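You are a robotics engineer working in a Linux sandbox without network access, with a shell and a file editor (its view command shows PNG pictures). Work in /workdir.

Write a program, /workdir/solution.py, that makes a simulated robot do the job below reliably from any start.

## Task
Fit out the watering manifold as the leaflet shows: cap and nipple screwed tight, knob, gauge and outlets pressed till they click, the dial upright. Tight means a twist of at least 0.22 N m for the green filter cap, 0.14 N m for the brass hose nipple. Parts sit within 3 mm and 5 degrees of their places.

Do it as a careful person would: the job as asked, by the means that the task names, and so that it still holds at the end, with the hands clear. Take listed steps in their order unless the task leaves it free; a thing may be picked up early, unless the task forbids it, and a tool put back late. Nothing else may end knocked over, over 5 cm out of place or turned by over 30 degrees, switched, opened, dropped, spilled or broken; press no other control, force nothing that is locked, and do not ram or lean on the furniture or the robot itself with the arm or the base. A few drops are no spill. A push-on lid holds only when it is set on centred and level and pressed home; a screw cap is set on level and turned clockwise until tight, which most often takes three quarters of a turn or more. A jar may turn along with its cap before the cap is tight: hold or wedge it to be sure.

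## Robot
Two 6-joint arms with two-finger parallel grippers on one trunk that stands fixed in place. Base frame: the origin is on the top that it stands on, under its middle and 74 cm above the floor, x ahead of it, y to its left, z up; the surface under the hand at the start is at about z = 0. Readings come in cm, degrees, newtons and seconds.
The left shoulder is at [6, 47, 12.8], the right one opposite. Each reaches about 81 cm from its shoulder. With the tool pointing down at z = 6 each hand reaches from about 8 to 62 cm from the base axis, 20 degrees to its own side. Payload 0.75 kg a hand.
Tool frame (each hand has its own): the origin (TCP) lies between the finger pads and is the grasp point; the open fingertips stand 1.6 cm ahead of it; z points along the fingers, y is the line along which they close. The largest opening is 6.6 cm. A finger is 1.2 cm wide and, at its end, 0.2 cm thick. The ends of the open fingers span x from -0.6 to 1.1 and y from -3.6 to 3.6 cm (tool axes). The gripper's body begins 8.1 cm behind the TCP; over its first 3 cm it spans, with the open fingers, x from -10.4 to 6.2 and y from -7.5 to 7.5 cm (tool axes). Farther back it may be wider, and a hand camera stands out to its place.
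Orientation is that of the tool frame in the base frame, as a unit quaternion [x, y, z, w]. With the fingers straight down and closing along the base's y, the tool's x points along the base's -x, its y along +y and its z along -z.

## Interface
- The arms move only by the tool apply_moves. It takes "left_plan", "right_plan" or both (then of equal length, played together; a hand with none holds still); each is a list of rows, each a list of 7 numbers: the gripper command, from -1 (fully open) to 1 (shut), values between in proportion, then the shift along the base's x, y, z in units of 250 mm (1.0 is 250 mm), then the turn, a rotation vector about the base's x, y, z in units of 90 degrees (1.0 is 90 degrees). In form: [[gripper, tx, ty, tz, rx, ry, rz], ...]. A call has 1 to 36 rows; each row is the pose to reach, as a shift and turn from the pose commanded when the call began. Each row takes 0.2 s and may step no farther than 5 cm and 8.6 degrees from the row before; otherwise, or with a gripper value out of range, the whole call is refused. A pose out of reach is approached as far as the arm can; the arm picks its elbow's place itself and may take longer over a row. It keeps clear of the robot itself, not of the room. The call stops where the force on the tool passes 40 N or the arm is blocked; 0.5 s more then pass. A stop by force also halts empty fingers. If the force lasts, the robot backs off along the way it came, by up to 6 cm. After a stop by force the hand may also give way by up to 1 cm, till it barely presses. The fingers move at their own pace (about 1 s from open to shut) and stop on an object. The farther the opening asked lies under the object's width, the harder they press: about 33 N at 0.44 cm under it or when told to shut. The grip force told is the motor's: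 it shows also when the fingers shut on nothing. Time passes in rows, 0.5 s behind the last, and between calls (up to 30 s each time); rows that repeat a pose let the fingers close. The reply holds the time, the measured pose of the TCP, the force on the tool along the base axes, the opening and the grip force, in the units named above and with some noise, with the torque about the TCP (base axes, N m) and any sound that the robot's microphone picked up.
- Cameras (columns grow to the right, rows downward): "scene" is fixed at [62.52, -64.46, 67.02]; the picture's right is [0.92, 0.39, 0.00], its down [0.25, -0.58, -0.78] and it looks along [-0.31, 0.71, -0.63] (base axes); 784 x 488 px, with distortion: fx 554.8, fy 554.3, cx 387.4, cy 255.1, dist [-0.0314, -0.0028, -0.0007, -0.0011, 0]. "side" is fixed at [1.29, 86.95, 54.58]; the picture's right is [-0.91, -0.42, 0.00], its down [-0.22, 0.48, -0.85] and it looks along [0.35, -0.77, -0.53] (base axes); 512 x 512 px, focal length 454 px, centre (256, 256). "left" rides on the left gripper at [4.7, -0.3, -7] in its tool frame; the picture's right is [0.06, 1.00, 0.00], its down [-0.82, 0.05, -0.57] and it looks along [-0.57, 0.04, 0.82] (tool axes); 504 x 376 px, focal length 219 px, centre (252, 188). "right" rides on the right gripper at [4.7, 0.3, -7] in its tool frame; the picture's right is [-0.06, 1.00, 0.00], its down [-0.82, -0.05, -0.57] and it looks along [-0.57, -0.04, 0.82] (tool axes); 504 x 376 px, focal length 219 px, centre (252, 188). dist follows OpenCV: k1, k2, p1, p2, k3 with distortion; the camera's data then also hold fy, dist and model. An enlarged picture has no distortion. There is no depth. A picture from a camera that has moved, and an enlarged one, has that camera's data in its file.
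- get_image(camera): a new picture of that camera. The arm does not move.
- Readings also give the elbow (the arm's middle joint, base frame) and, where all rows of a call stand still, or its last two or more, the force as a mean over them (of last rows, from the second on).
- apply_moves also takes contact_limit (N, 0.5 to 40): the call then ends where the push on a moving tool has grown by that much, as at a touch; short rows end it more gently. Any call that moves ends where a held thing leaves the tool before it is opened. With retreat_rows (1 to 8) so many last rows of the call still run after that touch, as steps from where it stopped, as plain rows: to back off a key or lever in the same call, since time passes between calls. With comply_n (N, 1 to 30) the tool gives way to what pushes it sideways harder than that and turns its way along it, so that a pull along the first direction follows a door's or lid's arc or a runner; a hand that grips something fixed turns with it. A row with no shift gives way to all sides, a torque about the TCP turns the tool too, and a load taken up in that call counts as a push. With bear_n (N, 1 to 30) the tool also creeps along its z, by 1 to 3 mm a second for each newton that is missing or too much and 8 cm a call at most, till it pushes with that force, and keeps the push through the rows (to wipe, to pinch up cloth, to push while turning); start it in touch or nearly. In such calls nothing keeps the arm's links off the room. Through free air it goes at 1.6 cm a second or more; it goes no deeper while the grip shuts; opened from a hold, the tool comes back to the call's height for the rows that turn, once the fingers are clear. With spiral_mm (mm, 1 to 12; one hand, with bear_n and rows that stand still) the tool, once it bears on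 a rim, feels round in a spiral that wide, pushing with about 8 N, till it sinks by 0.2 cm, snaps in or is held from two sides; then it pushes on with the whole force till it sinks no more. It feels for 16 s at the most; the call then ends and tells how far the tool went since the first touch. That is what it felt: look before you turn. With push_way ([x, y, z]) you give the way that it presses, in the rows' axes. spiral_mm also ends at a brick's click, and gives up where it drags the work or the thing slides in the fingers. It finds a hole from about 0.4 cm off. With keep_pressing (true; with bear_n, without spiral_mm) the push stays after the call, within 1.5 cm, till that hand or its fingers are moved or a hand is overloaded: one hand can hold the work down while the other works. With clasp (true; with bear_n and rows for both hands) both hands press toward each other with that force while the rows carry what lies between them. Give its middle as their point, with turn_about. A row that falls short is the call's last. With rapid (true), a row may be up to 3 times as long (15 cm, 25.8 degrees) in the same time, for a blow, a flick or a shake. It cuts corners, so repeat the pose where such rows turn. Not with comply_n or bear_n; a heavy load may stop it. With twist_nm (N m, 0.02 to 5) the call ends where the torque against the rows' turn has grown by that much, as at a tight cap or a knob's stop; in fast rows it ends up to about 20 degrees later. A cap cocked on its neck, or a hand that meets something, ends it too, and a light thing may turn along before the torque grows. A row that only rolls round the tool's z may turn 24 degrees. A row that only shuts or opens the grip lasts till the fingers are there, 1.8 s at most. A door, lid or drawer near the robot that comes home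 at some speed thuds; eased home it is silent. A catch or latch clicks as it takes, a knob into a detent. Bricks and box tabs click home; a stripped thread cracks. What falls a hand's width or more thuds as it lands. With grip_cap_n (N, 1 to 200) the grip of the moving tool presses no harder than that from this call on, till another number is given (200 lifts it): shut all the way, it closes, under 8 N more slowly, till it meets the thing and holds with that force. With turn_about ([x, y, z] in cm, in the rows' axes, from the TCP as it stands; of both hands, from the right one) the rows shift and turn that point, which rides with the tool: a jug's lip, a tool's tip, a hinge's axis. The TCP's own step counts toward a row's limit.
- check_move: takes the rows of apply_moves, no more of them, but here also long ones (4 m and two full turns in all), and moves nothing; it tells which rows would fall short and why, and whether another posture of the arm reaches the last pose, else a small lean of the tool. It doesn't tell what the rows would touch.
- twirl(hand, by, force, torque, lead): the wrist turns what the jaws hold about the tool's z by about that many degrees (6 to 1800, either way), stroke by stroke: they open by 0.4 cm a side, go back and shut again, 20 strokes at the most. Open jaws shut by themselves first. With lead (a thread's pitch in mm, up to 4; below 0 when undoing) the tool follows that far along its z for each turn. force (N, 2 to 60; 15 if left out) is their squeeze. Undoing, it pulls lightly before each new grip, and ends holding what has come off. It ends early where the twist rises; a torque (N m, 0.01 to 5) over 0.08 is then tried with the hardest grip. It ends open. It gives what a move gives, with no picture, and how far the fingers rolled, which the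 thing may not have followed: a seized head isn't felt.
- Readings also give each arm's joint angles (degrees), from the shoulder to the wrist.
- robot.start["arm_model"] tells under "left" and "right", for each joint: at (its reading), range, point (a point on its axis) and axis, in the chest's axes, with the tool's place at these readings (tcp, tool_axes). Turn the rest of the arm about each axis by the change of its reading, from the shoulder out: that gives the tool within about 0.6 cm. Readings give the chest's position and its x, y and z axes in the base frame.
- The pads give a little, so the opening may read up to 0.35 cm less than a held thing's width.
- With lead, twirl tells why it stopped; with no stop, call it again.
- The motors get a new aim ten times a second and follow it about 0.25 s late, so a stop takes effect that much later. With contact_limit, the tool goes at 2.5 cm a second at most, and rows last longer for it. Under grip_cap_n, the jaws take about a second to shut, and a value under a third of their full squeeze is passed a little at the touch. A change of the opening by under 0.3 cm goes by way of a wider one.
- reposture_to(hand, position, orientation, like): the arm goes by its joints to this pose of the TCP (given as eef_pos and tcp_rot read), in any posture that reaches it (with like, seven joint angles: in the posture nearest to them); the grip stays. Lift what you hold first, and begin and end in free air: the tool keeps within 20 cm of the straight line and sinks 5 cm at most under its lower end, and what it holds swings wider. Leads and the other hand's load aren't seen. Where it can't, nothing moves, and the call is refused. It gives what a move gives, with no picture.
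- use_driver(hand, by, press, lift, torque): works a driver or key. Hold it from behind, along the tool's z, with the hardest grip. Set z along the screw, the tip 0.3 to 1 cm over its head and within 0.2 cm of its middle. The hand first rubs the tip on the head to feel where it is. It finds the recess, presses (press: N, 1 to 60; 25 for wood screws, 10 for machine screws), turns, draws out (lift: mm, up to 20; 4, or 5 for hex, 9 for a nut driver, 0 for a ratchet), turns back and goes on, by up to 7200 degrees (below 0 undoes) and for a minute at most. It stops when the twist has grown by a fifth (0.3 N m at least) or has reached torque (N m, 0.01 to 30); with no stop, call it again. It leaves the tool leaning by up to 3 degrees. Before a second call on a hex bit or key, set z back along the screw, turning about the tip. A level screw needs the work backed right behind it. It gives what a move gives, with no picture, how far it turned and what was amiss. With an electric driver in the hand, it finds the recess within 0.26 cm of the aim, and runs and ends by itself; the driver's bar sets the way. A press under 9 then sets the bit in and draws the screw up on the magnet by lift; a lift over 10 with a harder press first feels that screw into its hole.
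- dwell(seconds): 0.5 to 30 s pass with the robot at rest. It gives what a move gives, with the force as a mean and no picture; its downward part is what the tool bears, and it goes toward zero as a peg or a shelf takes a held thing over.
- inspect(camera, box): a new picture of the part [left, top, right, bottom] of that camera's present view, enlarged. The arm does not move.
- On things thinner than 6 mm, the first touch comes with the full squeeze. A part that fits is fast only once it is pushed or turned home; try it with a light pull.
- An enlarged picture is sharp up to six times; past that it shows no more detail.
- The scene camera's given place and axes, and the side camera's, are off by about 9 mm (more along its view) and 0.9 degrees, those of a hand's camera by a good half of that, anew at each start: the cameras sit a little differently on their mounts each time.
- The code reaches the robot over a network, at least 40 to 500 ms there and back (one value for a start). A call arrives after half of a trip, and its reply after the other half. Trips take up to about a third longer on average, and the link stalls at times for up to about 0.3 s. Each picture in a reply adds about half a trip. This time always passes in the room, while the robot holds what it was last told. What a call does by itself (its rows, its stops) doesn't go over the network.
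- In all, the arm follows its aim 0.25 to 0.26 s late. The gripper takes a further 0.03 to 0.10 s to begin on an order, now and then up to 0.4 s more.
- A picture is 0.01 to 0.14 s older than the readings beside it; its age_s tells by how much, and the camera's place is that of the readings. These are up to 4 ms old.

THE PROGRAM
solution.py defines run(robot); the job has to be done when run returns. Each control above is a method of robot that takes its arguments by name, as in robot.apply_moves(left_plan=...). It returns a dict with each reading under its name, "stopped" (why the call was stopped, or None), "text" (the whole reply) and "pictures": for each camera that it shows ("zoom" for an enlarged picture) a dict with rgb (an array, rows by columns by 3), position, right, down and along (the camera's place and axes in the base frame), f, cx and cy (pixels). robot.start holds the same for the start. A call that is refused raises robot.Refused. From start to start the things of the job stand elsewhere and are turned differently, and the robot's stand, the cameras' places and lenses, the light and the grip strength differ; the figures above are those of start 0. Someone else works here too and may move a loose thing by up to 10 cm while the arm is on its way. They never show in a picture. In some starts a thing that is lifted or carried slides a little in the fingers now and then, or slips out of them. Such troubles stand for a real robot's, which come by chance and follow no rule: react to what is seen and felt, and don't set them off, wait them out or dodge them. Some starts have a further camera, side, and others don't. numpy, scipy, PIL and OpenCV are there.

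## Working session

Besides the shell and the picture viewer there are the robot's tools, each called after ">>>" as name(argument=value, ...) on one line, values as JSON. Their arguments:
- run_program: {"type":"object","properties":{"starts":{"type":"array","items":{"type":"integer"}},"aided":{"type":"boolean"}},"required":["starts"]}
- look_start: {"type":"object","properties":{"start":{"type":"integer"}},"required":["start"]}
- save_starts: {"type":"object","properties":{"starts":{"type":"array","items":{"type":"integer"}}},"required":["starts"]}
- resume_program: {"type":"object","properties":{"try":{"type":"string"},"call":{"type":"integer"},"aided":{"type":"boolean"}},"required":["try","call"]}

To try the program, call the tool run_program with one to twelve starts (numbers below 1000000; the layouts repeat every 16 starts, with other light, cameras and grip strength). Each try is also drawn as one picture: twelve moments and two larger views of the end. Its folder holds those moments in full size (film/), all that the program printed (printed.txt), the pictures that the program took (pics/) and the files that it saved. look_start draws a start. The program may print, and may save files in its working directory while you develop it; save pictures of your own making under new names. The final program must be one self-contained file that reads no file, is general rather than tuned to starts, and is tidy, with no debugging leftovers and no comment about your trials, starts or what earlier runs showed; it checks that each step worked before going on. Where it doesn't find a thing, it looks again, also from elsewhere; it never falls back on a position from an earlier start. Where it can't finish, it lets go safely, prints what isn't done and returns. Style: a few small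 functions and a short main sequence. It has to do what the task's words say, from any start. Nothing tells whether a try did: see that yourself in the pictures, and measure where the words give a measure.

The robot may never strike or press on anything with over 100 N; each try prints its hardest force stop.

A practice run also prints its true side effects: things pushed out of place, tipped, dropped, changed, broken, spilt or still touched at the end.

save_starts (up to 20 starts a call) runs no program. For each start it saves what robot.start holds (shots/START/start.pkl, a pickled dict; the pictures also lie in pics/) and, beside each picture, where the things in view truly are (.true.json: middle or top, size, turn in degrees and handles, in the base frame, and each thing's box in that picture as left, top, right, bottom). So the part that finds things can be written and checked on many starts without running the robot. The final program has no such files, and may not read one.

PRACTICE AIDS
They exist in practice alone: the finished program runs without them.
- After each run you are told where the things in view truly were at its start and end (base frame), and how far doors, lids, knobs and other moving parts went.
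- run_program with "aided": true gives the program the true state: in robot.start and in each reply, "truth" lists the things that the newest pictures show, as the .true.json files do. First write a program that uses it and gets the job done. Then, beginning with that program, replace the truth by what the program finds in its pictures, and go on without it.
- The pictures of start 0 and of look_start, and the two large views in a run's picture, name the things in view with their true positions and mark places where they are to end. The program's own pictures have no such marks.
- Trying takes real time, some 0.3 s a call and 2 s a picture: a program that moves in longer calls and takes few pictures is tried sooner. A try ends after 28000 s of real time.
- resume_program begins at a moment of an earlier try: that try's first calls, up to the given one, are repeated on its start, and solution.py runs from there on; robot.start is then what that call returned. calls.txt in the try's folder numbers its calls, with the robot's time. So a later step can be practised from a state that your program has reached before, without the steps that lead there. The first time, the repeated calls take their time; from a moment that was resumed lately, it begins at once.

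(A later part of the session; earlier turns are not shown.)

>>> run_program(starts=[64,65,66,67,68,69,70,71,72,74,75,77], aided=true)

```text
start 64: the program ran to its end; ended at 1248 s after 618 calls; force stops 0; side effects: none; picture: runs/024_start64/film.png
truly, at the start (base frame, cm): yellow filter screen middle [55.2, 41.6, 2.9], turned 117.0 degrees; orange seal ring middle [46.7, 6.3, 0.3], turned -47.0 degrees; green filter cap middle [49.6, 22.1, 2.0], turned -143.0 degrees; brass hose nipple middle [45.3, 30.2, 2.1], turned -180.0 degrees; black tap knob middle [25.1, 47.2, 1.7], turned -12.0 degrees; pressure gauge middle [22.3, 39.6, 2.0], turned 48.0 degrees; white blanking plug middle [24.5, 6.8, 1.5], turned 36.0 degrees; white blanking plug middle [49.8, -1.1, 1.5], turned -78.0 degrees; red dripper middle [33.2, 14.9, 2.9], turned -123.0 degrees; red dripper middle [29.1, -35.0, 2.1], turned -47.0 degrees; red dripper middle [17.1, -5.9, 2.1], turned -129.0 degrees; blue mister middle [37.2, -25.4, 4.2], turned -92.0 degrees; blue mister middle [42.6, -20.1, 4.2], turned -92.0 degrees; blue mister middle [42.4, -25.7, 4.2], turned -92.0 degrees; outlet block middle [34.7, -22.5, 0.9], turned -92.0 degrees; fitting block middle [41.5, 39.5, 0.9], turned -90.0 degrees
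truly, at the end (base frame, cm): yellow filter screen middle [36.5, 15.4, 5.9], turned 99.0 degrees; orange seal ring middle [36.4, 15.4, 5.5], turned -88.0 degrees; green filter cap middle [36.5, 15.4, 7.7], turned -147.0 degrees; brass hose nipple middle [36.5, 26.2, 6.7], turned 104.0 degrees; black tap knob middle [36.5, 21.2, 5.9], turned -90.0 degrees; pressure gauge middle [36.5, 9.4, 6.2], turned -90.0 degrees; white blanking plug middle [39.5, 0.6, 5.7], turned 19.0 degrees; white blanking plug middle [33.5, -3.6, 5.7], turned -114.0 degrees; red dripper middle [33.5, 4.8, 6.3], turned -91.0 degrees; red dripper middle [33.5, 0.6, 6.3], turned 22.0 degrees; red dripper middle [33.5, -7.8, 6.3], turned -72.0 degrees; blue mister middle [39.5, 4.8, 7.8], turned -44.0 degrees; blue mister middle [39.5, -7.8, 7.8], turned -39.0 degrees; blue mister middle [39.5, -3.6, 7.8], turned -107.0 degrees; eye nut middle [26.5, -48.5, 1.8], turned 0.0 degrees; dark slat middle [33.0, -45.5, 0.8], turned -92.0 degrees
The manifold is fitted out.
calls 619 real 2567 cpu 312

start 65: the program ran to its end; ended at 1535 s after 686 calls; force stops 2, the hardest at 60 N; side effects: none; picture: runs/024_start65/film.png
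truly, at the start (base frame, cm): yellow filter screen middle [18.5, 14.7, 2.9], turned -159.0 degrees; orange seal ring middle [49.7, 12.4, 0.3], turned 99.0 degrees; green filter cap middle [32.3, 19.2, 2.8], turned -173.0 degrees; brass hose nipple middle [23.9, 34.1, 2.1], turned 64.0 degrees; black tap knob middle [50.6, 5.2, 1.7], turned -145.0 degrees; pressure gauge middle [55.6, 30.6, 2.0], turned -37.0 degrees; white blanking plug middle [20.8, -10.0, 1.5], turned -124.0 degrees; white blanking plug middle [45.4, 6.3, 1.5], turned 133.0 degrees; red dripper middle [36.0, -8.4, 2.9], turned -32.0 degrees; red dripper middle [26.3, -18.3, 2.1], turned 23.0 degrees; red dripper middle [23.3, -5.4, 2.1], turned -4.0 degrees; blue mister middle [40.5, -32.0, 4.2], turned -89.0 degrees; blue mister middle [45.6, -26.3, 4.2], turned -89.0 degrees; blue mister middle [45.7, -31.9, 4.2], turned -89.0 degrees; outlet block middle [37.9, -29.2, 0.9], turned -89.0 degrees; fitting block middle [41.5, 34.5, 0.9], turned -90.0 degrees
truly, at the end (base frame, cm): yellow filter screen middle [36.4, 10.4, 5.9], turned -158.0 degrees; orange seal ring middle [36.5, 10.4, 5.5], turned -17.0 degrees; green filter cap middle [36.5, 10.4, 7.7], turned 102.0 degrees; brass hose nipple middle [36.5, 21.2, 6.7], turned 72.0 degrees; black tap knob middle [36.5, 16.2, 5.9], turned 155.0 degrees; pressure gauge middle [36.5, 4.4, 6.2], turned -91.0 degrees; white blanking plug middle [33.5, -8.6, 5.7], turned -139.0 degrees; white blanking plug middle [39.5, -4.4, 5.7], turned -165.0 degrees; red dripper middle [33.5, -0.2, 6.3], turned 1.0 degrees; red dripper middle [33.5, -4.4, 6.3], turned 82.0 degrees; red dripper middle [33.5, -12.8, 6.3], turned 54.0 degrees; blue mister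 middle [39.5, -0.2, 7.8], turned -88.0 degrees; blue mister middle [39.5, -8.6, 7.8], turned -92.0 degrees; blue mister middle [39.5, -12.8, 7.8], turned -16.0 degrees; eye nut middle [26.5, -46.5, 1.8], turned 0.0 degrees; eye nut middle [26.5, -53.5, 1.8], turned 0.0 degrees
ring: the ring had been moved
nipple: the left arm was stopped: stopped in row 7 (left hand): the force on the tool passed its limit at 60 N (the readings are from after the stop); the commanded pose is now the measured one
nipple: the nipple did not come up
nipple: the nipple did not come up
nipple: the nipple did not come up
nipple: the left arm was stopped: stopped in row 8 (left hand): the force on the tool passed its limit at 46 N (the readings are from after the stop); the commanded pose is now the measured one
The manifold is fitted out.
calls 687 real 3022 cpu 505

start 66: the program ran to its end; ended at 1148 s after 623 calls; force stops 1, the hardest at 62 N; side effects: none; picture: runs/024_start66/film.png
truly, at the start (base frame, cm): yellow filter screen middle [46.7, 23.5, 2.9], turned -52.0 degrees; orange seal ring middle [31.3, 54.2, 0.3], turned 131.0 degrees; green filter cap middle [21.2, 18.5, 2.0], turned 9.0 degrees; brass hose nipple middle [40.9, 30.4, 2.3], turned -29.0 degrees; black tap knob middle [58.8, 43.9, 1.7], turned -81.0 degrees; pressure gauge middle [45.0, 13.7, 2.0], turned 19.0 degrees; white blanking plug middle [24.6, -7.3, 1.5], turned 123.0 degrees; white blanking plug middle [22.4, -1.3, 1.5], turned -33.0 degrees; red dripper middle [47.5, -1.3, 2.1], turned 32.0 degrees; red dripper middle [14.2, -5.2, 2.1], turned 145.0 degrees; red dripper middle [24.0, -13.0, 2.1], turned -163.0 degrees; blue mister middle [40.9, -25.8, 4.2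], turned -88.0 degrees; blue mister middle [46.0, -20.1, 4.2], turned -88.0 degrees; blue mister middle [46.1, -25.7, 4.2], turned -88.0 degrees; fitting block middle [39.2, 38.0, 0.9], turned -89.0 degrees; outlet block middle [38.3, -23.1, 0.9], turned -88.0 degrees
truly, at the end (base frame, cm): yellow filter screen middle [36.5, 15.4, 5.9], turned -66.0 degrees; orange seal ring middle [36.5, 15.5, 5.5], turned 58.0 degrees; green filter cap middle [36.5, 15.4, 7.7], turned -6.0 degrees; brass hose nipple middle [36.5, 26.2, 6.7], turned 91.0 degrees; black tap knob middle [36.5, 21.2, 5.9], turned -165.0 degrees; pressure gauge middle [36.5, 9.4, 6.2], turned -91.0 degrees; white blanking plug middle [39.5, 0.6, 5.7], turned 140.0 degrees; white blanking plug middle [33.5, -3.6, 5.7], turned -33.0 degrees; red dripper middle [33.5, 4.8, 6.3], turned 20.0 degrees; red dripper middle [33.5, -7.8, 6.3], turned -153.0 degrees; red dripper middle [33.5, 0.6, 6.3], turned -102.0 degrees; blue mister middle [39.5, 4.8, 7.8], turned -43.0 degrees; blue mister middle [39.5, -3.6, 7.8], turned -89.0 degrees; blue mister middle [39.5, -7.8, 7.8], turned -16.0 degrees; eye nut middle [26.5, -48.5, 1.8], turned 0.0 degrees; dark slat middle [33.0, -45.5, 0.8], turned -92.0 degrees
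nipple: the left arm was stopped: stopped in row 8 (left hand): the force on the tool passed its limit at 62 N (the readings are from after the stop); the commanded pose is now the measured one
The manifold is fitted out.
calls 624 real 2487 cpu 312

start 67: the program ran to its end; ended at 1386 s after 638 calls; force stops 0; side effects: none; picture: runs/024_start67/film.png
truly, at the start (base frame, cm): yellow filter screen middle [20.6, -5.7, 2.9], turned 82.0 degrees; orange seal ring middle [22.5, 35.8, 0.3], turned -98.0 degrees; green filter cap middle [13.3, 21.9, 2.0], turned -56.0 degrees; brass hose nipple middle [44.0, -6.8, 2.1], turned 97.0 degrees; black tap knob middle [35.1, 1.2, 2.5], turned 22.0 degrees; pressure gauge middle [51.3, 43.9, 2.0], turned 161.0 degrees; white blanking plug middle [21.6, -1.6, 1.5], turned -23.0 degrees; white blanking plug middle [16.9, -32.2, 1.5], turned 11.0 degrees; red dripper middle [30.5, -23.6, 2.1], turned -61.0 degrees; red dripper middle [12.3, -23.7, 2.1], turned -147.0 degrees; red dripper middle [13.1, 0.0, 2.1], turned -132.0 degrees; blue mister middle [42.3, -36.8, 4.2], turned -69.0 degrees; blue mister middle [45.2, -29.7, 4.2], turned -69.0 degrees; blue mister middle [47.2, -35.0, 4.2], turned -69.0 degrees; outlet block middle [38.9, -35.1, 0.9], turned -69.0 degrees; dark slat middle [43.6, -55.1, 0.8], turned -88.0 degrees
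truly, at the end (base frame, cm): yellow filter screen middle [31.5, 5.3, 5.9], turned 83.0 degrees; orange seal ring middle [31.4, 5.4, 5.5], turned -94.0 degrees; green filter cap middle [31.5, 5.4, 7.7], turned -51.0 degrees; brass hose nipple middle [31.5, 16.2, 6.7], turned 108.0 degrees; black tap knob middle [31.5, 11.2, 5.9], turned 100.0 degrees; pressure gauge middle [31.5, -0.6, 6.2], turned -90.0 degrees; white blanking plug middle [34.5, -9.4, 5.7], turned -24.0 degrees; white blanking plug middle [28.5, -13.6, 5.7], turned 14.0 degrees; red dripper middle [28.5, -5.2, 6.3], turned -3.0 degrees; red dripper middle [28.5, -17.8, 6.3], turned -102.0 degrees; red dripper middle [28.5, -9.4, 6.3], turned 151.0 degrees; blue mister middle [34.5, -5.2, 7.8], turned -72.0 degrees; blue mister middle [34.5, -13.6, 7.8], turned -73.0 degrees; blue mister middle [34.5, -17.8, 7.8], turned 6.0 degrees; dark slat middle [33.2, -55.1, 0.8], turned -89.0 degrees; dark slat middle [28.0, -55.5, 0.8], turned -92.0 degrees
cap: no cap was found
The manifold is fitted out.
calls 639 real 2924 cpu 436

start 68: the program ran to its end; ended at 2600 s after 810 calls; force stops 1, the hardest at 58 N; side effects: outlet dripper is still touched; picture: runs/024_start68/film.png
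truly, at the start (base frame, cm): yellow filter screen middle [60.7, 25.4, 2.9], turned 29.0 degrees; orange seal ring middle [12.9, 4.5, 0.3], turned 12.0 degrees; green filter cap middle [19.8, 19.8, 2.0], turned 113.0 degrees; brass hose nipple middle [18.2, 40.9, 2.1], turned 5.0 degrees; black tap knob middle [32.4, 12.1, 2.5], turned -33.0 degrees; pressure gauge middle [49.7, 4.0, 2.0], turned -41.0 degrees; white blanking plug middle [41.1, -39.7, 1.5], turned 123.0 degrees; white blanking plug middle [23.9, 4.3, 1.5], turned 65.0 degrees; red dripper middle [53.7, -34.4, 2.1], turned -22.0 degrees; red dripper middle [12.0, -28.2, 2.1], turned 166.0 degrees; red dripper middle [24.4, -1.5, 2.1], turned 25.0 degrees; blue mister middle [38.2, -28.2, 4.2], turned -116.0 degrees; blue mister middle [45.4, -25.4, 4.2], turned -116.0 degrees; blue mister middle [42.9, -30.5, 4.2], turned -116.0 degrees; outlet block middle [37.1, -24.5, 0.9], turned -116.0 degrees; fitting block middle [41.5, 34.5, 0.9], turned -90.0 degrees
truly, at the end (base frame, cm): yellow filter screen middle [36.5, 10.4, 5.9], turned 72.0 degrees; orange seal ring middle [36.4, 10.4, 5.5], turned 1.0 degrees; green filter cap middle [36.5, 10.4, 7.7], turned 105.0 degrees; brass hose nipple middle [36.5, 21.2, 6.7], turned 48.0 degrees; black tap knob middle [36.5, 16.2, 5.9], turned -88.0 degrees; pressure gauge middle [36.5, 4.4, 6.2], turned -91.0 degrees; white blanking plug middle [41.1, -39.7, 1.5], turned 123.0 degrees; white blanking plug middle [23.9, 4.3, 1.5], turned 65.0 degrees; red dripper middle [53.7, -34.4, 2.1], turned -22.0 degrees; red dripper middle [12.0, -28.2, 2.1], turned 166.0 degrees; red dripper middle [24.4, -2.0, 4.4], turned 24.0 degrees; blue mister middle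 [38.2, -28.2, 4.2], turned -116.0 degrees; blue mister middle [45.4, -25.4, 4.2], turned -116.0 degrees; blue mister middle [42.9, -30.5, 4.2], turned -116.0 degrees; outlet block middle [37.1, -24.5, 0.9], turned -116.0 degrees; fitting block middle [41.5, 34.5, 0.9], turned -90.0 degrees
ped in row 6 (left hand): the arm was blocked (hand on something outside); the commanded pose is now the measured one
nipple: the nipple had been moved
nipple: the nipple did not come up
nipple: the nipple did not come up
plug: no way was found to take a plug
plug: no way was found to take a plug
plug: the plug had been moved
plug: the plug was not gripped
plug: no way was found to take a plug
plug: no way was found to take a plug
plug: the plug was not gripped
plug: no way was found to take a plug
plug: no way was found to take a plug
plug: no way was found to take a plug
plug: no way was found to take a plug
plug: no way was found to take a plug
plug: no way was found to take a plug
plug: no way was found to take a plug
plug: no way was found to take a plug
plug: no way was found to take a plug
plug: no way was found to take a plug
plug: no way was found to take a plug
Traceback (most recent call last):
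  File "solution.py", line 1586, in run
    _run(robot)
    ~~~~^^^^^^^
  File "solution.py", line 1549, in run
    if not (step in FILTER_STEPS and step != undone[0]) and do_step(bench, step):
                                                            ~~~~~~~^^^^^^^^^^^^^
  File "solution.py", line 1533, in do_step
    if attempt(bench, *step):
       ~~~~~~~^^^^^^^^^^^^^^
  File "solution.py", line 1500, in attempt
    insert(hold, seat, mouth - place[2])
    ~~~~~~^^^^^^^^^^^^^^^^^^^^^^^^^^^^^^
  File "solution.py", line 1397, in insert
    seen = line_up(hold, carry(hold, seat_goals(part, seat), clear), clear)
                         ~~~~~^^^^^^^^^^^^^^^^^^^^^^^^^^^^^^^^^^^^^
  File "solution.py", line 1319, in carry
    hold.lift()
    ~~~~~~~~~^^
  File "solution.py", line 1274, in lift
    reply = self.arm.sink(-np.clip(min(beside, 9) + 3 - self.frame[2, 3], 4, 10), 1, contact_limit=30)
  File "solution.py", line 480, in sink
    return self.play([np.r_[0, 0, 0, -depth * Z] * (k + 1) / count for k in range(count)], **options)
           ~~~~~~~~~^^^^^^^^^^^^^^^^^^^^^^^^^^^^^^^^^^^^^^^^^^^^^^^^^^^^^^^^^^^^^^^^^^^^^^^^^^^^^^^^^
  File "solution.py", line 445, in play
    return self.link.call('apply_moves', **{self.name + '_plan': rows}, **options)
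           ~~~~~~~~~~~~~~^^^^^^^^^^^^^^^^^^^^^^^^^^^^^^^^^^^^^^^^^^^^^^^^^^^^^^^^^
  File "solution.py", line 1576, in _logged
    if r.get('time_s', 0) > CAP: raise SystemError('time cap')
                                 ^^^^^^^^^^^^^^^^^^^^^^^^^^^^^
SystemError: time cap

calls 811 real 5064 cpu 1437

start 69: the program ran to its end; ended at 1505 s after 671 calls; force stops 0; side effects: none; picture: runs/024_start69/film.png
truly, at the start (base frame, cm): yellow filter screen middle [45.9, 17.3, 2.9], turned -140.0 degrees; orange seal ring middle [23.8, 22.4, 0.3], turned 10.0 degrees; green filter cap middle [47.9, 41.2, 2.8], turned -163.0 degrees; brass hose nipple middle [53.9, 46.7, 2.1], turned -97.0 degrees; black tap knob middle [17.6, 34.0, 1.7], turned -16.0 degrees; pressure gauge middle [21.3, 10.5, 2.0], turned -75.0 degrees; white blanking plug middle [24.0, 2.3, 1.5], turned -98.0 degrees; white blanking plug middle [50.9, -1.3, 1.5], turned -38.0 degrees; red dripper middle [23.0, -1.9, 2.1], turned 25.0 degrees; red dripper middle [36.2, -8.6, 2.1], turned -147.0 degrees; red dripper middle [50.9, -25.5, 2.1], turned -146.0 degrees; blue mister middle [40.1, -18.8, 4.2], turned -90.0 degrees; blue mister middle [45.3, -13.2, 4.2], turned -90.0 degrees; blue mister middle [45.3, -18.8, 4.2], turned -90.0 degrees; outlet block middle [37.5, -16.0, 0.9], turned -90.0 degrees; manifold leaflet middle [64.4, 14.0, 13.3], turned -90.0 degrees
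truly, at the end (base frame, cm): yellow filter screen middle [36.5, 20.4, 5.9], turned -145.0 degrees; orange seal ring middle [36.4, 20.4, 5.5], turned 8.0 degrees; green filter cap middle [36.5, 20.4, 7.7], turned 52.0 degrees; brass hose nipple middle [36.5, 31.2, 6.7], turned -96.0 degrees; black tap knob middle [36.5, 26.2, 5.9], turned 79.0 degrees; pressure gauge middle [36.5, 14.4, 6.2], turned -91.0 degrees; white blanking plug middle [39.5, 5.6, 5.7], turned -159.0 degrees; white blanking plug middle [33.5, 1.4, 5.7], turned -79.0 degrees; red dripper middle [33.5, 5.6, 6.3], turned -48.0 degrees; red dripper middle [33.5, 9.8, 6.3], turned -77.0 degrees; red dripper middle [33.5, -2.8, 6.3], turned -86.0 degrees; blue mister middle [39.5, 9.8, 7.8], turned -19.0 degrees; blue mister middle [39.5, 1.4, 7.8], turned -86.0 degrees; blue mister middle [39.5, -2.8, 7.8], turned -17.0 degrees; eye nut middle [26.5, -43.5, 1.8], turned 0.0 degrees; slat basket floor middle [36.5, -60.0, 4.9], turned -90.0 degrees
The manifold is fitted out.
calls 672 real 2941 cpu 443

start 70: the program ran to its end; ended at 1231 s after 590 calls; force stops 0; side effects: none; picture: runs/024_start70/film.png
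truly, at the start (base frame, cm): yellow filter screen middle [29.1, -17.1, 2.9], turned -103.0 degrees; orange seal ring middle [22.2, 11.8, 0.3], turned 26.0 degrees; green filter cap middle [41.0, 8.9, 2.8], turned -69.0 degrees; brass hose nipple middle [17.8, 27.4, 2.1], turned 81.0 degrees; black tap knob middle [25.8, 33.4, 1.7], turned 6.0 degrees; pressure gauge middle [49.9, 4.2, 2.0], turned -129.0 degrees; white blanking plug middle [47.2, -6.8, 1.5], turned 132.0 degrees; white blanking plug middle [17.6, -17.7, 1.5], turned -30.0 degrees; red dripper middle [27.5, -1.6, 2.1], turned -176.0 degrees; red dripper middle [58.1, -26.7, 2.1], turned 81.0 degrees; red dripper middle [42.3, -25.3, 2.1], turned -26.0 degrees; blue mister middle [36.4, -36.7, 4.2], turned -93.0 degrees; blue mister middle [41.9, -31.4, 4.2], turned -93.0 degrees; blue mister middle [41.6, -37.0, 4.2], turned -93.0 degrees; outlet block middle [34.0, -33.7, 0.9], turned -93.0 degrees; manifold leaflet middle [64.2, 4.5, 13.3], turned -89.0 degrees
truly, at the end (base frame, cm): yellow filter screen middle [36.4, 5.3, 5.9], turned -88.0 degrees; orange seal ring middle [36.5, 5.5, 5.5], turned 24.0 degrees; green filter cap middle [36.5, 5.4, 7.7], turned -96.0 degrees; brass hose nipple middle [36.5, 16.2, 6.7], turned 80.0 degrees; black tap knob middle [36.5, 11.2, 5.9], turned 75.0 degrees; pressure gauge middle [36.5, -0.6, 6.2], turned -92.0 degrees; white blanking plug middle [39.5, -9.4, 5.7], turned 134.0 degrees; white blanking plug middle [33.5, -13.6, 5.7], turned -31.0 degrees; red dripper middle [33.5, -9.4, 6.3], turned -104.0 degrees; red dripper middle [33.5, -17.8, 6.3], turned 140.0 degrees; red dripper middle [33.5, -5.2, 6.3], turned 45.0 degrees; blue mister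 middle [39.5, -5.2, 7.8], turned -91.0 degrees; blue mister middle [39.5, -17.8, 7.8], turned -34.0 degrees; blue mister middle [39.5, -13.6, 7.8], turned -90.0 degrees; eye nut middle [26.5, -51.5, 1.8], turned 0.0 degrees; dark slat middle [33.0, -55.5, 0.8], turned -92.0 degrees
The manifold is fitted out.
calls 591 real 2390 cpu 292

start 71: the program ran to its end; ended at 1223 s after 600 calls; force stops 0; side effects: none; picture: runs/024_start71/film.png
truly, at the start (base frame, cm): yellow filter screen middle [44.2, 8.8, 2.9], turned 31.0 degrees; orange seal ring middle [15.5, 35.4, 0.3], turned -59.0 degrees; green filter cap middle [19.1, 16.1, 2.0], turned 9.0 degrees; brass hose nipple middle [50.3, -5.1, 2.1], turned 140.0 degrees; black tap knob middle [41.0, 19.2, 1.7], turned -109.0 degrees; pressure gauge middle [47.9, 34.8, 2.0], turned 157.0 degrees; white blanking plug middle [27.3, -7.2, 1.5], turned 98.0 degrees; white blanking plug middle [22.0, -19.6, 1.5], turned -156.0 degrees; red dripper middle [8.5, -25.7, 2.1], turned -128.0 degrees; red dripper middle [34.4, 0.7, 2.9], turned -88.0 degrees; red dripper middle [25.2, 2.0, 2.1], turned -158.0 degrees; blue mister middle [37.6, -38.2, 4.2], turned -95.0 degrees; blue mister middle [43.2, -33.0, 4.2], turned -95.0 degrees; blue mister middle [42.8, -38.6, 4.2], turned -95.0 degrees; outlet block middle [35.2, -35.2, 0.9], turned -95.0 degrees; manifold leaflet middle [64.4, -1.2, 13.3], turned -88.0 degrees
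truly, at the end (base frame, cm): yellow filter screen middle [36.6, 5.4, 5.9], turned 29.0 degrees; orange seal ring middle [36.5, 5.5, 5.5], turned 1.0 degrees; green filter cap middle [36.5, 5.4, 7.7], turned -72.0 degrees; brass hose nipple middle [36.5, 16.2, 6.7], turned -173.0 degrees; black tap knob middle [36.5, 11.2, 5.9], turned -39.0 degrees; pressure gauge middle [36.5, -0.6, 6.2], turned -90.0 degrees; white blanking plug middle [39.5, -9.4, 5.7], turned 97.0 degrees; white blanking plug middle [33.5, -13.6, 5.7], turned -153.0 degrees; red dripper middle [33.5, -17.8, 6.3], turned -92.0 degrees; red dripper middle [33.5, -9.4, 6.3], turned -2.0 degrees; red dripper middle [33.5, -5.2, 6.3], turned -126.0 degrees; blue mister middle [39.5, -5.2, 7.8], turned -100.0 degrees; blue mister middle [39.5, -17.8, 7.8], turned -25.0 degrees; blue mister middle [39.5, -13.6, 7.8], turned -98.0 degrees; eye nut middle [26.5, -51.5, 1.8], turned 0.0 degrees; dark slat middle [33.0, -55.5, 0.8], turned -92.0 degrees
The manifold is fitted out.
calls 601 real 2703 cpu 390

start 72: the program ran to its end; ended at 1020 s after 546 calls; force stops 0; side effects: none; picture: runs/024_start72/film.png
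truly, at the start (base frame, cm): yellow filter screen middle [14.7, 28.0, 2.9], turned 43.0 degrees; orange seal ring middle [40.5, 45.7, 0.3], turned 143.0 degrees; green filter cap middle [35.8, 40.3, 2.0], turned -126.0 degrees; brass hose nipple middle [31.7, -2.1, 2.9], turned 123.0 degrees; black tap knob middle [46.8, 16.5, 1.7], turned 129.0 degrees; pressure gauge middle [46.0, -4.0, 2.0], turned -5.0 degrees; white blanking plug middle [37.8, -23.2, 1.5], turned -174.0 degrees; white blanking plug middle [13.8, -10.6, 1.5], turned 106.0 degrees; red dripper middle [59.1, -35.3, 2.1], turned 68.0 degrees; red dripper middle [41.6, -18.8, 2.9], turned -67.0 degrees; red dripper middle [46.9, -23.4, 2.1], turned 40.0 degrees; blue mister middle [32.9, -35.9, 4.2], turned -82.0 degrees; blue mister middle [37.3, -29.6, 4.2], turned -82.0 degrees; blue mister middle [38.1, -35.1, 4.2], turned -82.0 degrees; outlet block middle [30.0, -33.4, 0.9], turned -82.0 degrees; fitting block middle [41.5, 29.5, 0.9], turned -90.0 degrees
truly, at the end (base frame, cm): yellow filter screen middle [36.5, 5.4, 5.9], turned 31.0 degrees; orange seal ring middle [36.5, 5.4, 5.5], turned 129.0 degrees; green filter cap middle [36.5, 5.4, 7.7], turned 166.0 degrees; brass hose nipple middle [36.5, 16.2, 6.7], turned 151.0 degrees; black tap knob middle [36.5, 11.2, 5.9], turned 83.0 degrees; pressure gauge middle [36.5, -0.6, 6.2], turned -91.0 degrees; white blanking plug middle [39.5, -9.4, 5.7], turned 143.0 degrees; white blanking plug middle [33.5, -13.6, 5.7], turned 102.0 degrees; red dripper middle [33.5, -17.8, 6.3], turned 130.0 degrees; red dripper middle [33.5, -5.2, 6.3], turned -21.0 degrees; red dripper middle [33.5, -9.4, 6.3], turned 114.0 degrees; blue mister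 middle [39.5, -17.8, 7.8], turned -3.0 degrees; blue mister middle [39.5, -5.2, 7.8], turned -78.0 degrees; blue mister middle [39.5, -13.6, 7.8], turned -82.0 degrees; eye nut middle [26.5, -51.5, 1.8], turned 0.0 degrees; dark slat middle [33.0, -55.5, 0.8], turned -92.0 degrees
The manifold is fitted out.
calls 547 real 1885 cpu 194

start 74: the program ran to its end; ended at 1670 s after 668 calls; force stops 0; side effects: none; picture: runs/024_start74/film.png
truly, at the start (base frame, cm): yellow filter screen middle [7.4, 34.3, 2.9], turned 67.0 degrees; orange seal ring middle [30.6, 25.8, 0.3], turned -29.0 degrees; green filter cap middle [21.4, 4.5, 2.0], turned -167.0 degrees; brass hose nipple middle [58.9, 31.2, 1.3], turned 16.0 degrees; black tap knob middle [16.3, 15.1, 1.7], turned -164.0 degrees; pressure gauge middle [34.9, 12.2, 2.8], turned -116.0 degrees; white blanking plug middle [20.3, -19.0, 1.5], turned -121.0 degrees; white blanking plug middle [10.9, -29.4, 1.5], turned -27.0 degrees; red dripper middle [31.1, -18.1, 2.9], turned 30.0 degrees; red dripper middle [51.9, -34.6, 2.1], turned 172.0 degrees; red dripper middle [32.0, -49.8, 2.1], turned 153.0 degrees; blue mister middle [36.9, -35.9, 4.2], turned -83.0 degrees; blue mister middle [41.4, -29.7, 4.2], turned -83.0 degrees; blue mister middle [42.0, -35.3, 4.2], turned -83.0 degrees; outlet block middle [34.0, -33.4, 0.9], turned -83.0 degrees; manifold leaflet middle [58.1, -5.0, 13.3], turned -91.0 degrees
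truly, at the end (base frame, cm): yellow filter screen middle [31.5, 0.4, 5.9], turned 175.0 degrees; orange seal ring middle [31.5, 0.4, 5.5], turned -31.0 degrees; green filter cap middle [31.5, 0.4, 7.7], turned 154.0 degrees; brass hose nipple middle [17.4, 4.3, 1.3], turned 143.0 degrees; black tap knob middle [31.5, 6.2, 5.9], turned 136.0 degrees; pressure gauge middle [31.5, -5.6, 6.2], turned -91.0 degrees; white blanking plug middle [34.5, -14.4, 5.7], turned -123.0 degrees; white blanking plug middle [28.5, -18.6, 5.7], turned -28.0 degrees; red dripper middle [28.5, -10.2, 6.3], turned 43.0 degrees; red dripper middle [28.5, -22.8, 6.3], turned -166.0 degrees; red dripper middle [28.5, -14.4, 6.3], turned -55.0 degrees; blue mister middle [34.5, -10.2, 7.8], turned -84.0 degrees; blue mister middle [34.5, -18.6, 7.8], turned -87.0 degrees; blue mister middle [34.5, -22.8, 7.8], turned -149.0 degrees; eye nut middle [21.5, -56.5, 1.8], turned 0.0 degrees; dark slat middle [33.2, -60.1, 0.8], turned -89.0 degrees
Not done: nipple
calls 669 real 3640 cpu 685

start 75: the program ran to its end; ended at 1156 s after 596 calls; force stops 1, the hardest at 60 N; side effects: none; picture: runs/024_start75/film.png
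truly, at the start (base frame, cm): yellow filter screen middle [46.9, 31.8, 2.9], turned -82.0 degrees; orange seal ring middle [17.4, -4.0, 0.3], turned 93.0 degrees; green filter cap middle [27.2, 35.3, 2.0], turned -91.0 degrees; brass hose nipple middle [40.3, 16.6, 3.9], turned 148.0 degrees; black tap knob middle [45.8, 1.9, 1.7], turned -165.0 degrees; pressure gauge middle [22.1, 17.5, 2.0], turned 172.0 degrees; white blanking plug middle [18.6, -16.0, 1.5], turned 171.0 degrees; white blanking plug middle [5.5, -24.7, 1.5], turned 122.0 degrees; red dripper middle [44.3, -22.6, 0.9], turned 171.0 degrees; red dripper middle [43.5, -4.5, 2.1], turned 111.0 degrees; red dripper middle [14.4, -26.9, 2.1], turned 8.0 degrees; blue mister middle [43.0, -42.1, 4.2], turned -97.0 degrees; blue mister middle [48.8, -37.1, 4.2], turned -97.0 degrees; blue mister middle [48.1, -42.7, 4.2], turned -97.0 degrees; fitting block middle [34.4, 21.2, 0.9], turned -93.0 degrees; manifold leaflet middle [59.1, -7.3, 13.3], turned -90.0 degrees
truly, at the end (base frame, cm): yellow filter screen middle [31.5, 0.4, 5.9], turned -80.0 degrees; orange seal ring middle [31.4, 0.4, 5.5], turned 93.0 degrees; green filter cap middle [31.5, 0.4, 7.7], turned -97.0 degrees; brass hose nipple middle [31.5, 11.2, 6.7], turned 143.0 degrees; black tap knob middle [31.5, 6.2, 5.9], turned 130.0 degrees; pressure gauge middle [31.5, -5.6, 6.2], turned -90.0 degrees; white blanking plug middle [34.5, -14.4, 5.7], turned 175.0 degrees; white blanking plug middle [28.5, -18.6, 5.7], turned 118.0 degrees; red dripper middle [28.5, -14.4, 6.3], turned 11.0 degrees; red dripper middle [28.5, -10.2, 6.3], turned 146.0 degrees; red dripper middle [28.5, -22.8, 6.3], turned 47.0 degrees; blue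 mister middle [34.5, -10.2, 7.8], turned -96.0 degrees; blue mister middle [34.5, -22.8, 7.8], turned -38.0 degrees; blue mister middle [34.5, -18.6, 7.8], turned -100.0 degrees; eye nut middle [21.5, -56.5, 1.8], turned 0.0 degrees; dark slat middle [33.2, -60.1, 0.8], turned -89.0 degrees
nipple: the left arm was stopped: stopped in row 7 (left hand): the force on the tool passed its limit at 60 N (the readings are from after the stop); the commanded pose is now the measured one
The manifold is fitted out.
calls 597 real 2510 cpu 370

start 77: the program ran to its end; ended at 1864 s after 725 calls; force stops 0; side effects: none; picture: runs/024_start77/film.png
truly, at the start (base frame, cm): yellow filter screen middle [22.3, 16.0, 2.9], turned 13.0 degrees; orange seal ring middle [22.1, 0.4, 0.3], turned 35.0 degrees; green filter cap middle [45.8, 14.1, 2.4], turned -99.0 degrees; brass hose nipple middle [28.6, 12.2, 2.1], turned -86.0 degrees; black tap knob middle [46.5, 26.0, 1.7], turned -17.0 degrees; pressure gauge middle [18.8, 37.7, 2.0], turned 19.0 degrees; white blanking plug middle [48.0, -31.5, 1.5], turned 40.0 degrees; white blanking plug middle [34.6, -36.0, 1.5], turned -157.0 degrees; red dripper middle [31.5, -2.0, 2.9], turned 156.0 degrees; red dripper middle [16.9, 7.1, 2.1], turned -132.0 degrees; red dripper middle [22.5, -9.3, 2.1], turned -4.0 degrees; blue mister middle [42.4, -22.6, 4.2], turned -86.0 degrees; blue mister middle [47.2, -16.7, 4.2], turned -86.0 degrees; blue mister middle [47.6, -22.3, 4.2], turned -86.0 degrees; outlet block middle [39.6, -20.0, 0.9], turned -86.0 degrees; fitting block middle [41.5, 39.5, 0.9], turned -90.0 degrees
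truly, at the end (base frame, cm): yellow filter screen middle [36.5, 15.5, 5.9], turned 7.0 degrees; orange seal ring middle [36.5, 15.4, 5.5], turned -16.0 degrees; green filter cap middle [36.5, 15.4, 7.7], turned -137.0 degrees; brass hose nipple middle [36.5, 26.2, 6.7], turned -87.0 degrees; black tap knob middle [36.5, 21.2, 5.9], turned -45.0 degrees; pressure gauge middle [36.5, 9.4, 6.2], turned -91.0 degrees; white blanking plug middle [33.5, -3.6, 5.7], turned 40.0 degrees; white blanking plug middle [39.5, 0.6, 5.7], turned -109.0 degrees; red dripper middle [33.5, 4.8, 6.3], turned 171.0 degrees; red dripper middle [33.5, -7.8, 6.3], turned -75.0 degrees; red dripper middle [33.5, 0.6, 6.3], turned 68.0 degrees; blue mister middle [39.5, 4.8, 7.8], turned -43.0 degrees; blue mister middle [39.5, -3.6, 7.8], turned -89.0 degrees; blue mister middle [39.5, -7.8, 7.8], turned -28.0 degrees; eye nut middle [26.5, -48.5, 1.8], turned 0.0 degrees; dark slat middle [33.0, -45.5, 0.8], turned -92.0 degrees
ring: no ring was found
cap: no cap was found
The manifold is fitted out.
calls 726 real 3875 cpu 695
```

```bash
cd /workdir/runs; for d in 024_*; do echo "## $d"; cat $d/printed.txt | cut -c1-160 | tail -14; done
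```

```text
## 024_start64
The manifold is fitted out.
calls 619 real 2567 cpu 312
## 024_start65
ring: the ring had been moved
nipple: the left arm was stopped: stopped in row 7 (left hand): the force on the tool passed its limit at 60 N (the readings are from after the stop); the comma
nipple: the nipple did not come up
nipple: the nipple did not come up
nipple: the nipple did not come up
nipple: the left arm was stopped: stopped in row 8 (left hand): the force on the tool passed its limit at 46 N (the readings are from after the stop); the comma
The manifold is fitted out.
calls 687 real 3022 cpu 505
## 024_start66
nipple: the left arm was stopped: stopped in row 8 (left hand): the force on the tool passed its limit at 62 N (the readings are from after the stop); the comma
The manifold is fitted out.
calls 624 real 2487 cpu 312
## 024_start67
cap: no cap was found
The manifold is fitted out.
calls 639 real 2924 cpu 436
## 024_start68
  File "solution.py", line 1274, in lift
    reply = self.arm.sink(-np.clip(min(beside, 9) + 3 - self.frame[2, 3], 4, 10), 1, contact_limit=30)
  File "solution.py", line 480, in sink
    return self.play([np.r_[0, 0, 0, -depth * Z] * (k + 1) / count for k in range(count)], **options)
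           ~~~~~~~~~^^^^^^^^^^^^^^^^^^^^^^^^^^^^^^^^^^^^^^^^^^^^^^^^^^^^^^^^^^^^^^^^^^^^^^^^^^^^^^^^^
  File "solution.py", line 445, in play
    return self.link.call('apply_moves', **{self.name + '_plan': rows}, **options)
           ~~~~~~~~~~~~~~^^^^^^^^^^^^^^^^^^^^^^^^^^^^^^^^^^^^^^^^^^^^^^^^^^^^^^^^^
  File "solution.py", line 1576, in _logged
    if r.get('time_s', 0) > CAP: raise SystemError('time cap')
                                 ^^^^^^^^^^^^^^^^^^^^^^^^^^^^^
SystemError: time cap

calls 811 real 5064 cpu 1437
## 024_start69
The manifold is fitted out.
calls 672 real 2941 cpu 443
## 024_start70
The manifold is fitted out.
calls 591 real 2390 cpu 292
## 024_start71
The manifold is fitted out.
calls 601 real 2703 cpu 390
## 024_start72
The manifold is fitted out.
calls 547 real 1885 cpu 194
## 024_start74
Not done: nipple
calls 669 real 3640 cpu 685
## 024_start75
nipple: the left arm was stopped: stopped in row 7 (left hand): the force on the tool passed its limit at 60 N (the readings are from after the stop); the comma
The manifold is fitted out.
calls 597 real 2510 cpu 370
## 024_start77
ring: no ring was found
cap: no cap was found
The manifold is fitted out.
calls 726 real 3875 cpu 695
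```

```bash
cd /workdir/runs; sec(){ awk -v k="$2" '/^==/{p=($2==k)} p' $1/say.txt | grep -v "found\|manifold\|^$" | cut -c1-${3:-190}; }; sec 024_start66 nipple; sec 024_start75 nipple; sec 024_start65 nipple | head -50
```

```text
== nipple call 199 t 367.9 cpu 109
 study nipple left share 0.74 [40.34 28.89  1.21] axis [0.2  0.84 0.51] T[40.9, 30.4] tilt 61 yaw -29.0 z[-0.5, 5.0] call 203
 plan direct inf relay 13.7 11
 pick left [256.3  30. ] (0.8, -0.3, 0) share 0.72 [0.08 0.1  0.12] call 206 t 414.2
  at [ 0.02  0.05 -0.04]
  width 2.79 T[41.0, 30.4] tilt 61 yaw -29.0 z[-0.5, 5.0]
   held 0.69 0.73 0.74 0.74 > 0.74 SLID [ 0.09 -2.29  0.27] [-0.31 -0.    0.3 ] w 2.79 T[17.6, 6.3] tilt 2 yaw 89.0 z[4.8, 9.2] call 212
   held 0.79 0.78 > 0.79  [-0.18 -0.13 -0.08] [ 0.01  0.02 -0.01] w 2.79 T[17.0, 6.1] tilt 1 yaw 91.0 z[4.0, 8.2] call 214
 set down [17.  6.  0.] [0. 0. 1.]
== nipple call 218 t 438.6 cpu 148
 study nipple left share 0.70 [16.95  6.09 -0.11] axis [-0.01 -0.01  1.  ] T[16.8, 6.2] tilt 0 yaw 89.0 z[0.0, 4.2] call 222
 pick left [0. 0.] (1.3, 0, 0) share 0.78 [-0.03 -0.   -0.21] call 225 t 456.1
  at [ 0.04 -0.   -0.01]
  width 2.72 T[16.8, 6.2] tilt 0 yaw 89.0 z[0.0, 4.2]
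   held 0.84 0.85 > 0.85  [-0.06 -0.06  1.74] [ 0.02  0.01 -0.1 ] w 2.72 T[36.7, 25.7] tilt 2 yaw 90.0 z[10.5, 14.8] call 231
   held 0.84 0.86 > 0.86  [ 0.04  0.02 -0.16] [ 0. -0. -0.] w 2.72 T[36.7, 26.2] tilt 0 yaw 91.0 z[7.1, 11.3] call 233
  miss [-0.21 -0.13  0.32] [-0.18  0.   -0.76]
   held 0.85 0.86 > 0.86  [ 0.03 -0.04  0.  ] [ 0.   -0.   -0.01] w 2.72 T[36.4, 26.3] tilt 0 yaw 91.0 z[6.2, 10.5] call 238
  miss [ 0.15 -0.1  -0.1 ] [ 0.02 -0.07  0.11]
  bear4 0.50 0 T[36.5, 26.2] tilt 0 yaw 91.0 z[5.2, 9.4]
  in 0.50 0 T[36.5, 26.2] tilt 0 yaw 91.0 z[5.2, 9.4] call 241
  stroke 198 h 0.49 twist 0.05 w 2.77 T[36.5, 26.2] tilt 0 yaw -106.0 z[5.1, 9.3]
   regrip [-0.21 -0.94  0.  ] [-0.02 -0.14  0.54]
  stroke 329 h 0.31 twist -0.00 w 2.77 T[36.5, 26.2] tilt 0 yaw -75.0 z[4.9, 9.1]
   regrip [-0.25 -1.29  0.01] [-0.03 -0.11  0.84]
  stroke 329 h 0.12 twist 0.05 w 2.76 T[36.5, 26.2] tilt 0 yaw -45.0 z[4.7, 8.9]
   regrip [-0.37 -0.99  0.  ] [ 0.01 -0.31  0.53]
   STOP stopped in row 12 (left hand): the torque grew by the amount asked; the commanded pose is now the measured one call 261
  stroke 213 h 0.01 twist -0.07 w 2.86 T[36.5, 26.2] tilt 0 yaw 105.0 z[4.6, 8.8]
   regrip [-1.91 -0.81  0.  ] [ 0.12 -0.12  0.15]
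  not tight [0.   0.17 0.25 0.31 0.29 0.31 0.21 0.13 0.13 0.18 0.21 0.3  0.28 0.32 0.31] T[36.5, 26.2] tilt 0 yaw 91.0 z[4.6, 8.8]
   regrip [-2.96 -2.26 -0.01] [ 0.2  -0.03  0.06]
   STOP stopped in row 16 (left hand): the torque grew by the amount asked; the commanded pose is now the measured one call 284
  stroke 284 h 0.00 twist 0.04 w 2.1 T[36.5, 26.2] tilt 0 yaw 91.0 z[4.6, 8.8]
   STOP stopped in row 8 (left hand): the force on the tool passed its limit at 62 N (the readings are from after the stop); the commanded pose is now the measured one call 286
TROUBLE the left arm was stopped: stopped in row 8 (left hand): the force on the tool passed its limit at 62 N (the readings are from after the stop); the commanded pose is now the measured 
== nipple call 290 t 567.5 cpu 156
 study nipple left share 0.79 [36.38 26.34  4.59] axis [ 0.   -0.01  1.  ] T[36.5, 26.2] tilt 0 yaw 105.0 z[4.6, 8.8] call 294
 pick left [330.   0.] (1.3, 0, 0) share 0.77 [ 0.03 -0.04 -0.11] call 297 t 610.6
  at [-0.    0.08 -0.06]
  width 2.8 T[36.5, 26.2] tilt 0 yaw 105.0 z[4.6, 8.8]
   STOP stopped in row 3 (left hand): the torque grew by the amount asked; the commanded pose is now the measured one call 303
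  stroke 41 h 0.00 twist -0.18 w 2.75 T[36.5, 26.2] tilt 0 yaw 95.0 z[4.6, 8.8]
   regrip [-1.51 -0.95 -0.  ] [ 0.2  -0.49  0.36]
  tight [0.   0.34 0.27 0.32 0.48 0.45] T[36.5, 26.2] tilt 0 yaw 91.0 z[4.6, 8.8]
  seated? share 0.84 [ 0.08  0.04 -0.15] T[36.5, 26.2] tilt 0 yaw 91.0 z[4.6, 8.8]
== nipple call 196 t 364.6 cpu 93
 study nipple left share 0.59 [40.64 16.69  1.88] axis [ 0.01 -0.    1.  ] T[40.3, 16.6] tilt 0 yaw 148.0 z[1.8, 6.0] call 200
 pick left [0. 0.] (1.3, 0, 0) share 0.79 [ 0.09  0.04 -0.1 ] call 203 t 407.3
  at [ 0.02  0.01 -0.04]
  width 2.71 T[40.3, 16.6] tilt 0 yaw 148.0 z[1.8, 6.0]
   held 0.63 0.77 > 0.77  [-0.16  0.69 -3.55] [ 0.02  0.03 -0.08] w 2.71 T[31.8, 10.8] tilt 1 yaw 148.0 z[10.0, 14.3] call 209
   held 0.82 0.82 > 0.82  [ 0.27  0.17 -2.31] [ 0.04 -0.02 -0.03] w 2.71 T[31.5, 11.1] tilt 2 yaw 145.0 z[8.0, 12.3] call 211
  miss [ 1.01  0.46 -2.47] [-0.02  0.13 -1.66]
   held 0.81 0.82 > 0.82  [ 0.17  0.35 -0.99] [-0.   -0.01  0.02] w 2.71 T[31.4, 11.2] tilt 1 yaw 143.0 z[6.4, 10.6] call 214
  miss [ 0.3  -0.47 -1.04] [-0.    0.03 -0.02]
  bear4 0.46 0 T[31.5, 11.2] tilt 0 yaw 143.0 z[5.2, 9.4]
  in 0.46 0 T[31.5, 11.2] tilt 0 yaw 143.0 z[5.2, 9.4] call 217
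  stroke 212 h 0.40 twist 0.04 w 2.77 T[31.5, 11.2] tilt 0 yaw -68.0 z[5.1, 9.3]
   regrip [-0.73 -0.19 -0.  ] [-0.01  0.01  1.05]
  stroke 328 h 0.22 twist -0.00 w 2.79 T[31.5, 11.2] tilt 0 yaw -36.0 z[4.9, 9.1]
   regrip [-0.63 -0.67  0.  ] [-0.11 -0.17  0.63]
  stroke 329 h 0.03 twist 0.02 w 2.79 T[31.5, 11.2] tilt 0 yaw -6.0 z[4.7, 8.9]
   regrip [-0.8  -1.11  0.01] [ 0.02 -0.2   0.87]
   STOP stopped in row 16 (left hand): the torque grew by the amount asked; the commanded pose is now the measured one call 237
  stroke 279 h 0.00 twist 0.03 w 1.99 T[31.5, 11.2] tilt 0 yaw 148.0 z[4.6, 8.8]
   STOP stopped in row 7 (left hand): the force on the tool passed its limit at 60 N (the readings are from after the stop); the commanded pose is now the measured one call 239
TROUBLE the left arm was stopped: stopped in row 7 (left hand): the force on the tool passed its limit at 60 N (the readings are from after the stop); the commanded pose is now the measured 
== nipple call 243 t 482.8 cpu 133
 study nipple left share 0.56 [31.83 11.32  4.72] axis [ 0.   -0.01  1.  ] T[31.5, 11.2] tilt 0 yaw 172.0 z[4.6, 8.8] call 247
 study nipple left share 0.65 [31.88 11.27  4.7 ] axis [0. 0. 1.] T[31.5, 11.2] tilt 0 yaw 172.0 z[4.6, 8.8] call 291
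 pick left [330.   0.] (1.3, 0, 0) share 0.74 [ 0.12 -0.02 -0.24] call 294 t 631.3
  at [0.05 0.02 0.04]
  width 2.78 T[31.5, 11.2] tilt 0 yaw 172.0 z[4.6, 8.8]
   STOP stopped in row 4 (left hand): the torque grew by the amount asked; the commanded pose is now the measured one call 299
  stroke 62 h 0.00 twist -0.05 w 2.83 T[31.5, 11.2] tilt 0 yaw 152.0 z[4.6, 8.8]
   regrip [-1.47 -0.2  -0.  ] [ 0.14 -0.08  0.1 ]
  tight [0.   0.2  0.23 0.25 0.26 0.26 0.3  0.24 0.34 0.38 0.45] T[31.5, 11.2] tilt 0 yaw 142.0 z[4.6, 8.8]
  seated? share 0.74 [ 0.1  -0.   -0.24] T[31.5, 11.2] tilt 0 yaw 143.0 z[4.6, 8.8]
== nipple call 233 t 520.9 cpu 177
 study nipple left share 0.71 [23.86 34.06 -0.03] axis [-0. -0.  1.] T[23.9, 34.1] tilt 0 yaw 64.0 z[0.0, 4.2] call 237
 pick left [0. 0.] (1.3, 0, 0) share 0.78 [ 0.04 -0.02 -0.15] call 240 t 539.8
  at [ 0.16 -0.03  0.02]
  width 2.76 T[23.9, 34.1] tilt 0 yaw 64.0 z[0.0, 4.2]
   held 0.82 0.82 > 0.82  [0.32 0.06 3.5 ] [ 0.07 -0.01 -0.14] w 2.76 T[36.6, 21.2] tilt 1 yaw 64.0 z[8.9, 13.2] call 246
   held 0.81 0.83 > 0.83  [-0.03  0.23  1.73] [0.   0.   0.01] w 2.76 T[36.7, 20.9] tilt 1 yaw 68.0 z[7.7, 12.0] call 248
  miss [-0.06  0.12  1.87] [-0.2   0.26 -1.45]
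   held 0.82 0.83 > 0.83  [0.04 0.1  2.59] [ 0.01 -0.    0.01] w 2.76 T[36.5, 21.1] tilt 1 yaw 70.0 z[6.3, 10.6] call 251
  miss [0.03 0.16 2.55] [ 0.01  0.04 -0.  ]
   held 0.81 0.83 > 0.83  [ 0.01 -0.13  0.16] [ 0.    0.   -0.01] w 2.76 T[36.5, 21.2] tilt 1 yaw 72.0 z[6.2, 10.5] call 254
  miss [-0.42  0.01  0.29] [-0.06 -0.08  0.02]
   held 0.80 0.81 > 0.81  [-0.09  0.07 -0.44] [0.   0.   0.01] w 2.76 T[36.4, 21.1] tilt 1 yaw 72.0 z[6.4, 10.6] call 257
  miss [-0.05 -0.02 -0.62] [ 0.06  0.01 -0.03]
  bear4 0.51 0 T[36.5, 21.2] tilt 0 yaw 72.0 z[5.2, 9.4]
  in 0.51 0 T[36.5, 21.2] tilt 0 yaw 72.0 z[5.2, 9.4] call 260
  stroke 216 h 0.43 twist -0.02 w 2.73 T[36.5, 21.2] tilt 0 yaw -146.0 z[5.1, 9.3]
   regrip [-1.19 -1.    0.  ] [-0.08 -0.18  1.11]
  stroke 328 h 0.25 twist 0.03 w 2.78 T[36.5, 21.2] tilt 0 yaw -115.0 z[4.9, 9.1]
   regrip [-0.2  -1.12  0.01] [ 0.06 -0.09  0.54]
  stroke 328 h 0.07 twist -0.00 w 2.78 T[36.5, 21.2] tilt 0 yaw -84.0 z[4.7, 8.9]
   regrip [-0.15 -1.02  0.  ] [ 0.04 -0.08  0.55]
   STOP stopped in row 15 (left hand): the torque grew by the amount asked; the commanded pose is now the measured one call 280
  stroke 277 h 0.00 twist 0.03 w 1.8 T[36.5, 21.2] tilt 0 yaw 78.0 z[4.6, 8.8]
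   STOP stopped in row 7 (left hand): the force on the tool passed its limit at 60 N (the readings are from after the stop); the commanded pose is now the measured one call 282
TROUBLE the left arm was stopped: stopped in row 7 (left hand): the force on the tool passed its limit at 60 N (the readings are from after the stop); the commanded pose is now the measured 
== nipple call 286 t 631.6 cpu 186
 study nipple left share 0.57 [36.48 21.24  4.28] axis [-0.01  0.    1.  ] T[36.5, 21.2] tilt 0 yaw 97.0 z[4.6, 8.8] call 290
 study nipple left share 0.65 [36.62 21.28  0.97] axis [-0.01 -0.01  1.  ] T[36.5, 21.2] tilt 0 yaw 97.0 z[4.6, 8.8] call 334
 pick left [90.  0.] (1.3, 0, 0) share 0.70 [ 0.18  0.9  -0.16] call 337 t 795.5
  at [ 0.09  0.08 -0.06]
  width 2.92 T[36.5, 21.2] tilt 0 yaw 97.0 z[4.6, 8.8]
   STOP stopped in row 3 (left hand): the force on the tool changed by as much as was asked; the commanded pose now lies on the row's line, as far along as the tool got call 342
TROUBLE the nipple did not come up call 344
== nipple call 346 t 811.5 cpu 280
 study nipple left share 0.80 [36.76 20.93  0.56] axis [0.01 0.01 1.  ] T[36.5, 21.2] tilt 0 yaw 97.0 z[4.6, 8.8] call 350
 plan direct 7.7 relay 5.1 94
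 pick left [285.   0.] (1.3, 0, 0) share 0.78 [ 0.02  0.   -0.  ] call 353 t 828.4
  at [0.02 0.06 0.01]
  width 2.95 T[36.5, 21.2] tilt 0 yaw 97.0 z[4.6, 8.8]
   STOP stopped in row 3 (left hand): the force on the tool changed by as much as was asked; the commanded pose now lies on the row's line, as far along as the tool got call 357
TROUBLE the nipple did not come up call 359
== nipple call 361 t 843.4 cpu 287
 study nipple left share 0.74 [36.58 21.07  6.35] axis [ 0.01 -0.01 -1.  ] T[36.5, 21.2] tilt 0 yaw 97.0 z[4.6, 8.8] call 365
 plan direct inf relay 16.0 177
 pick left [240.  52.] (1.3, 0, 0) share 0.80 [0.06 0.03 0.31] call 368 t 877.6
  at [0.   0.03 0.05]
  width 2.94 T[36.5, 21.2] tilt 0 yaw 97.0 z[4.6, 8.8]
   STOP stopped in row 4 (left hand): the force on the tool changed by as much as was asked; the commanded pose now lies on the row's line, as far along as the tool got call 373
TROUBLE the nipple did not come up call 375
```

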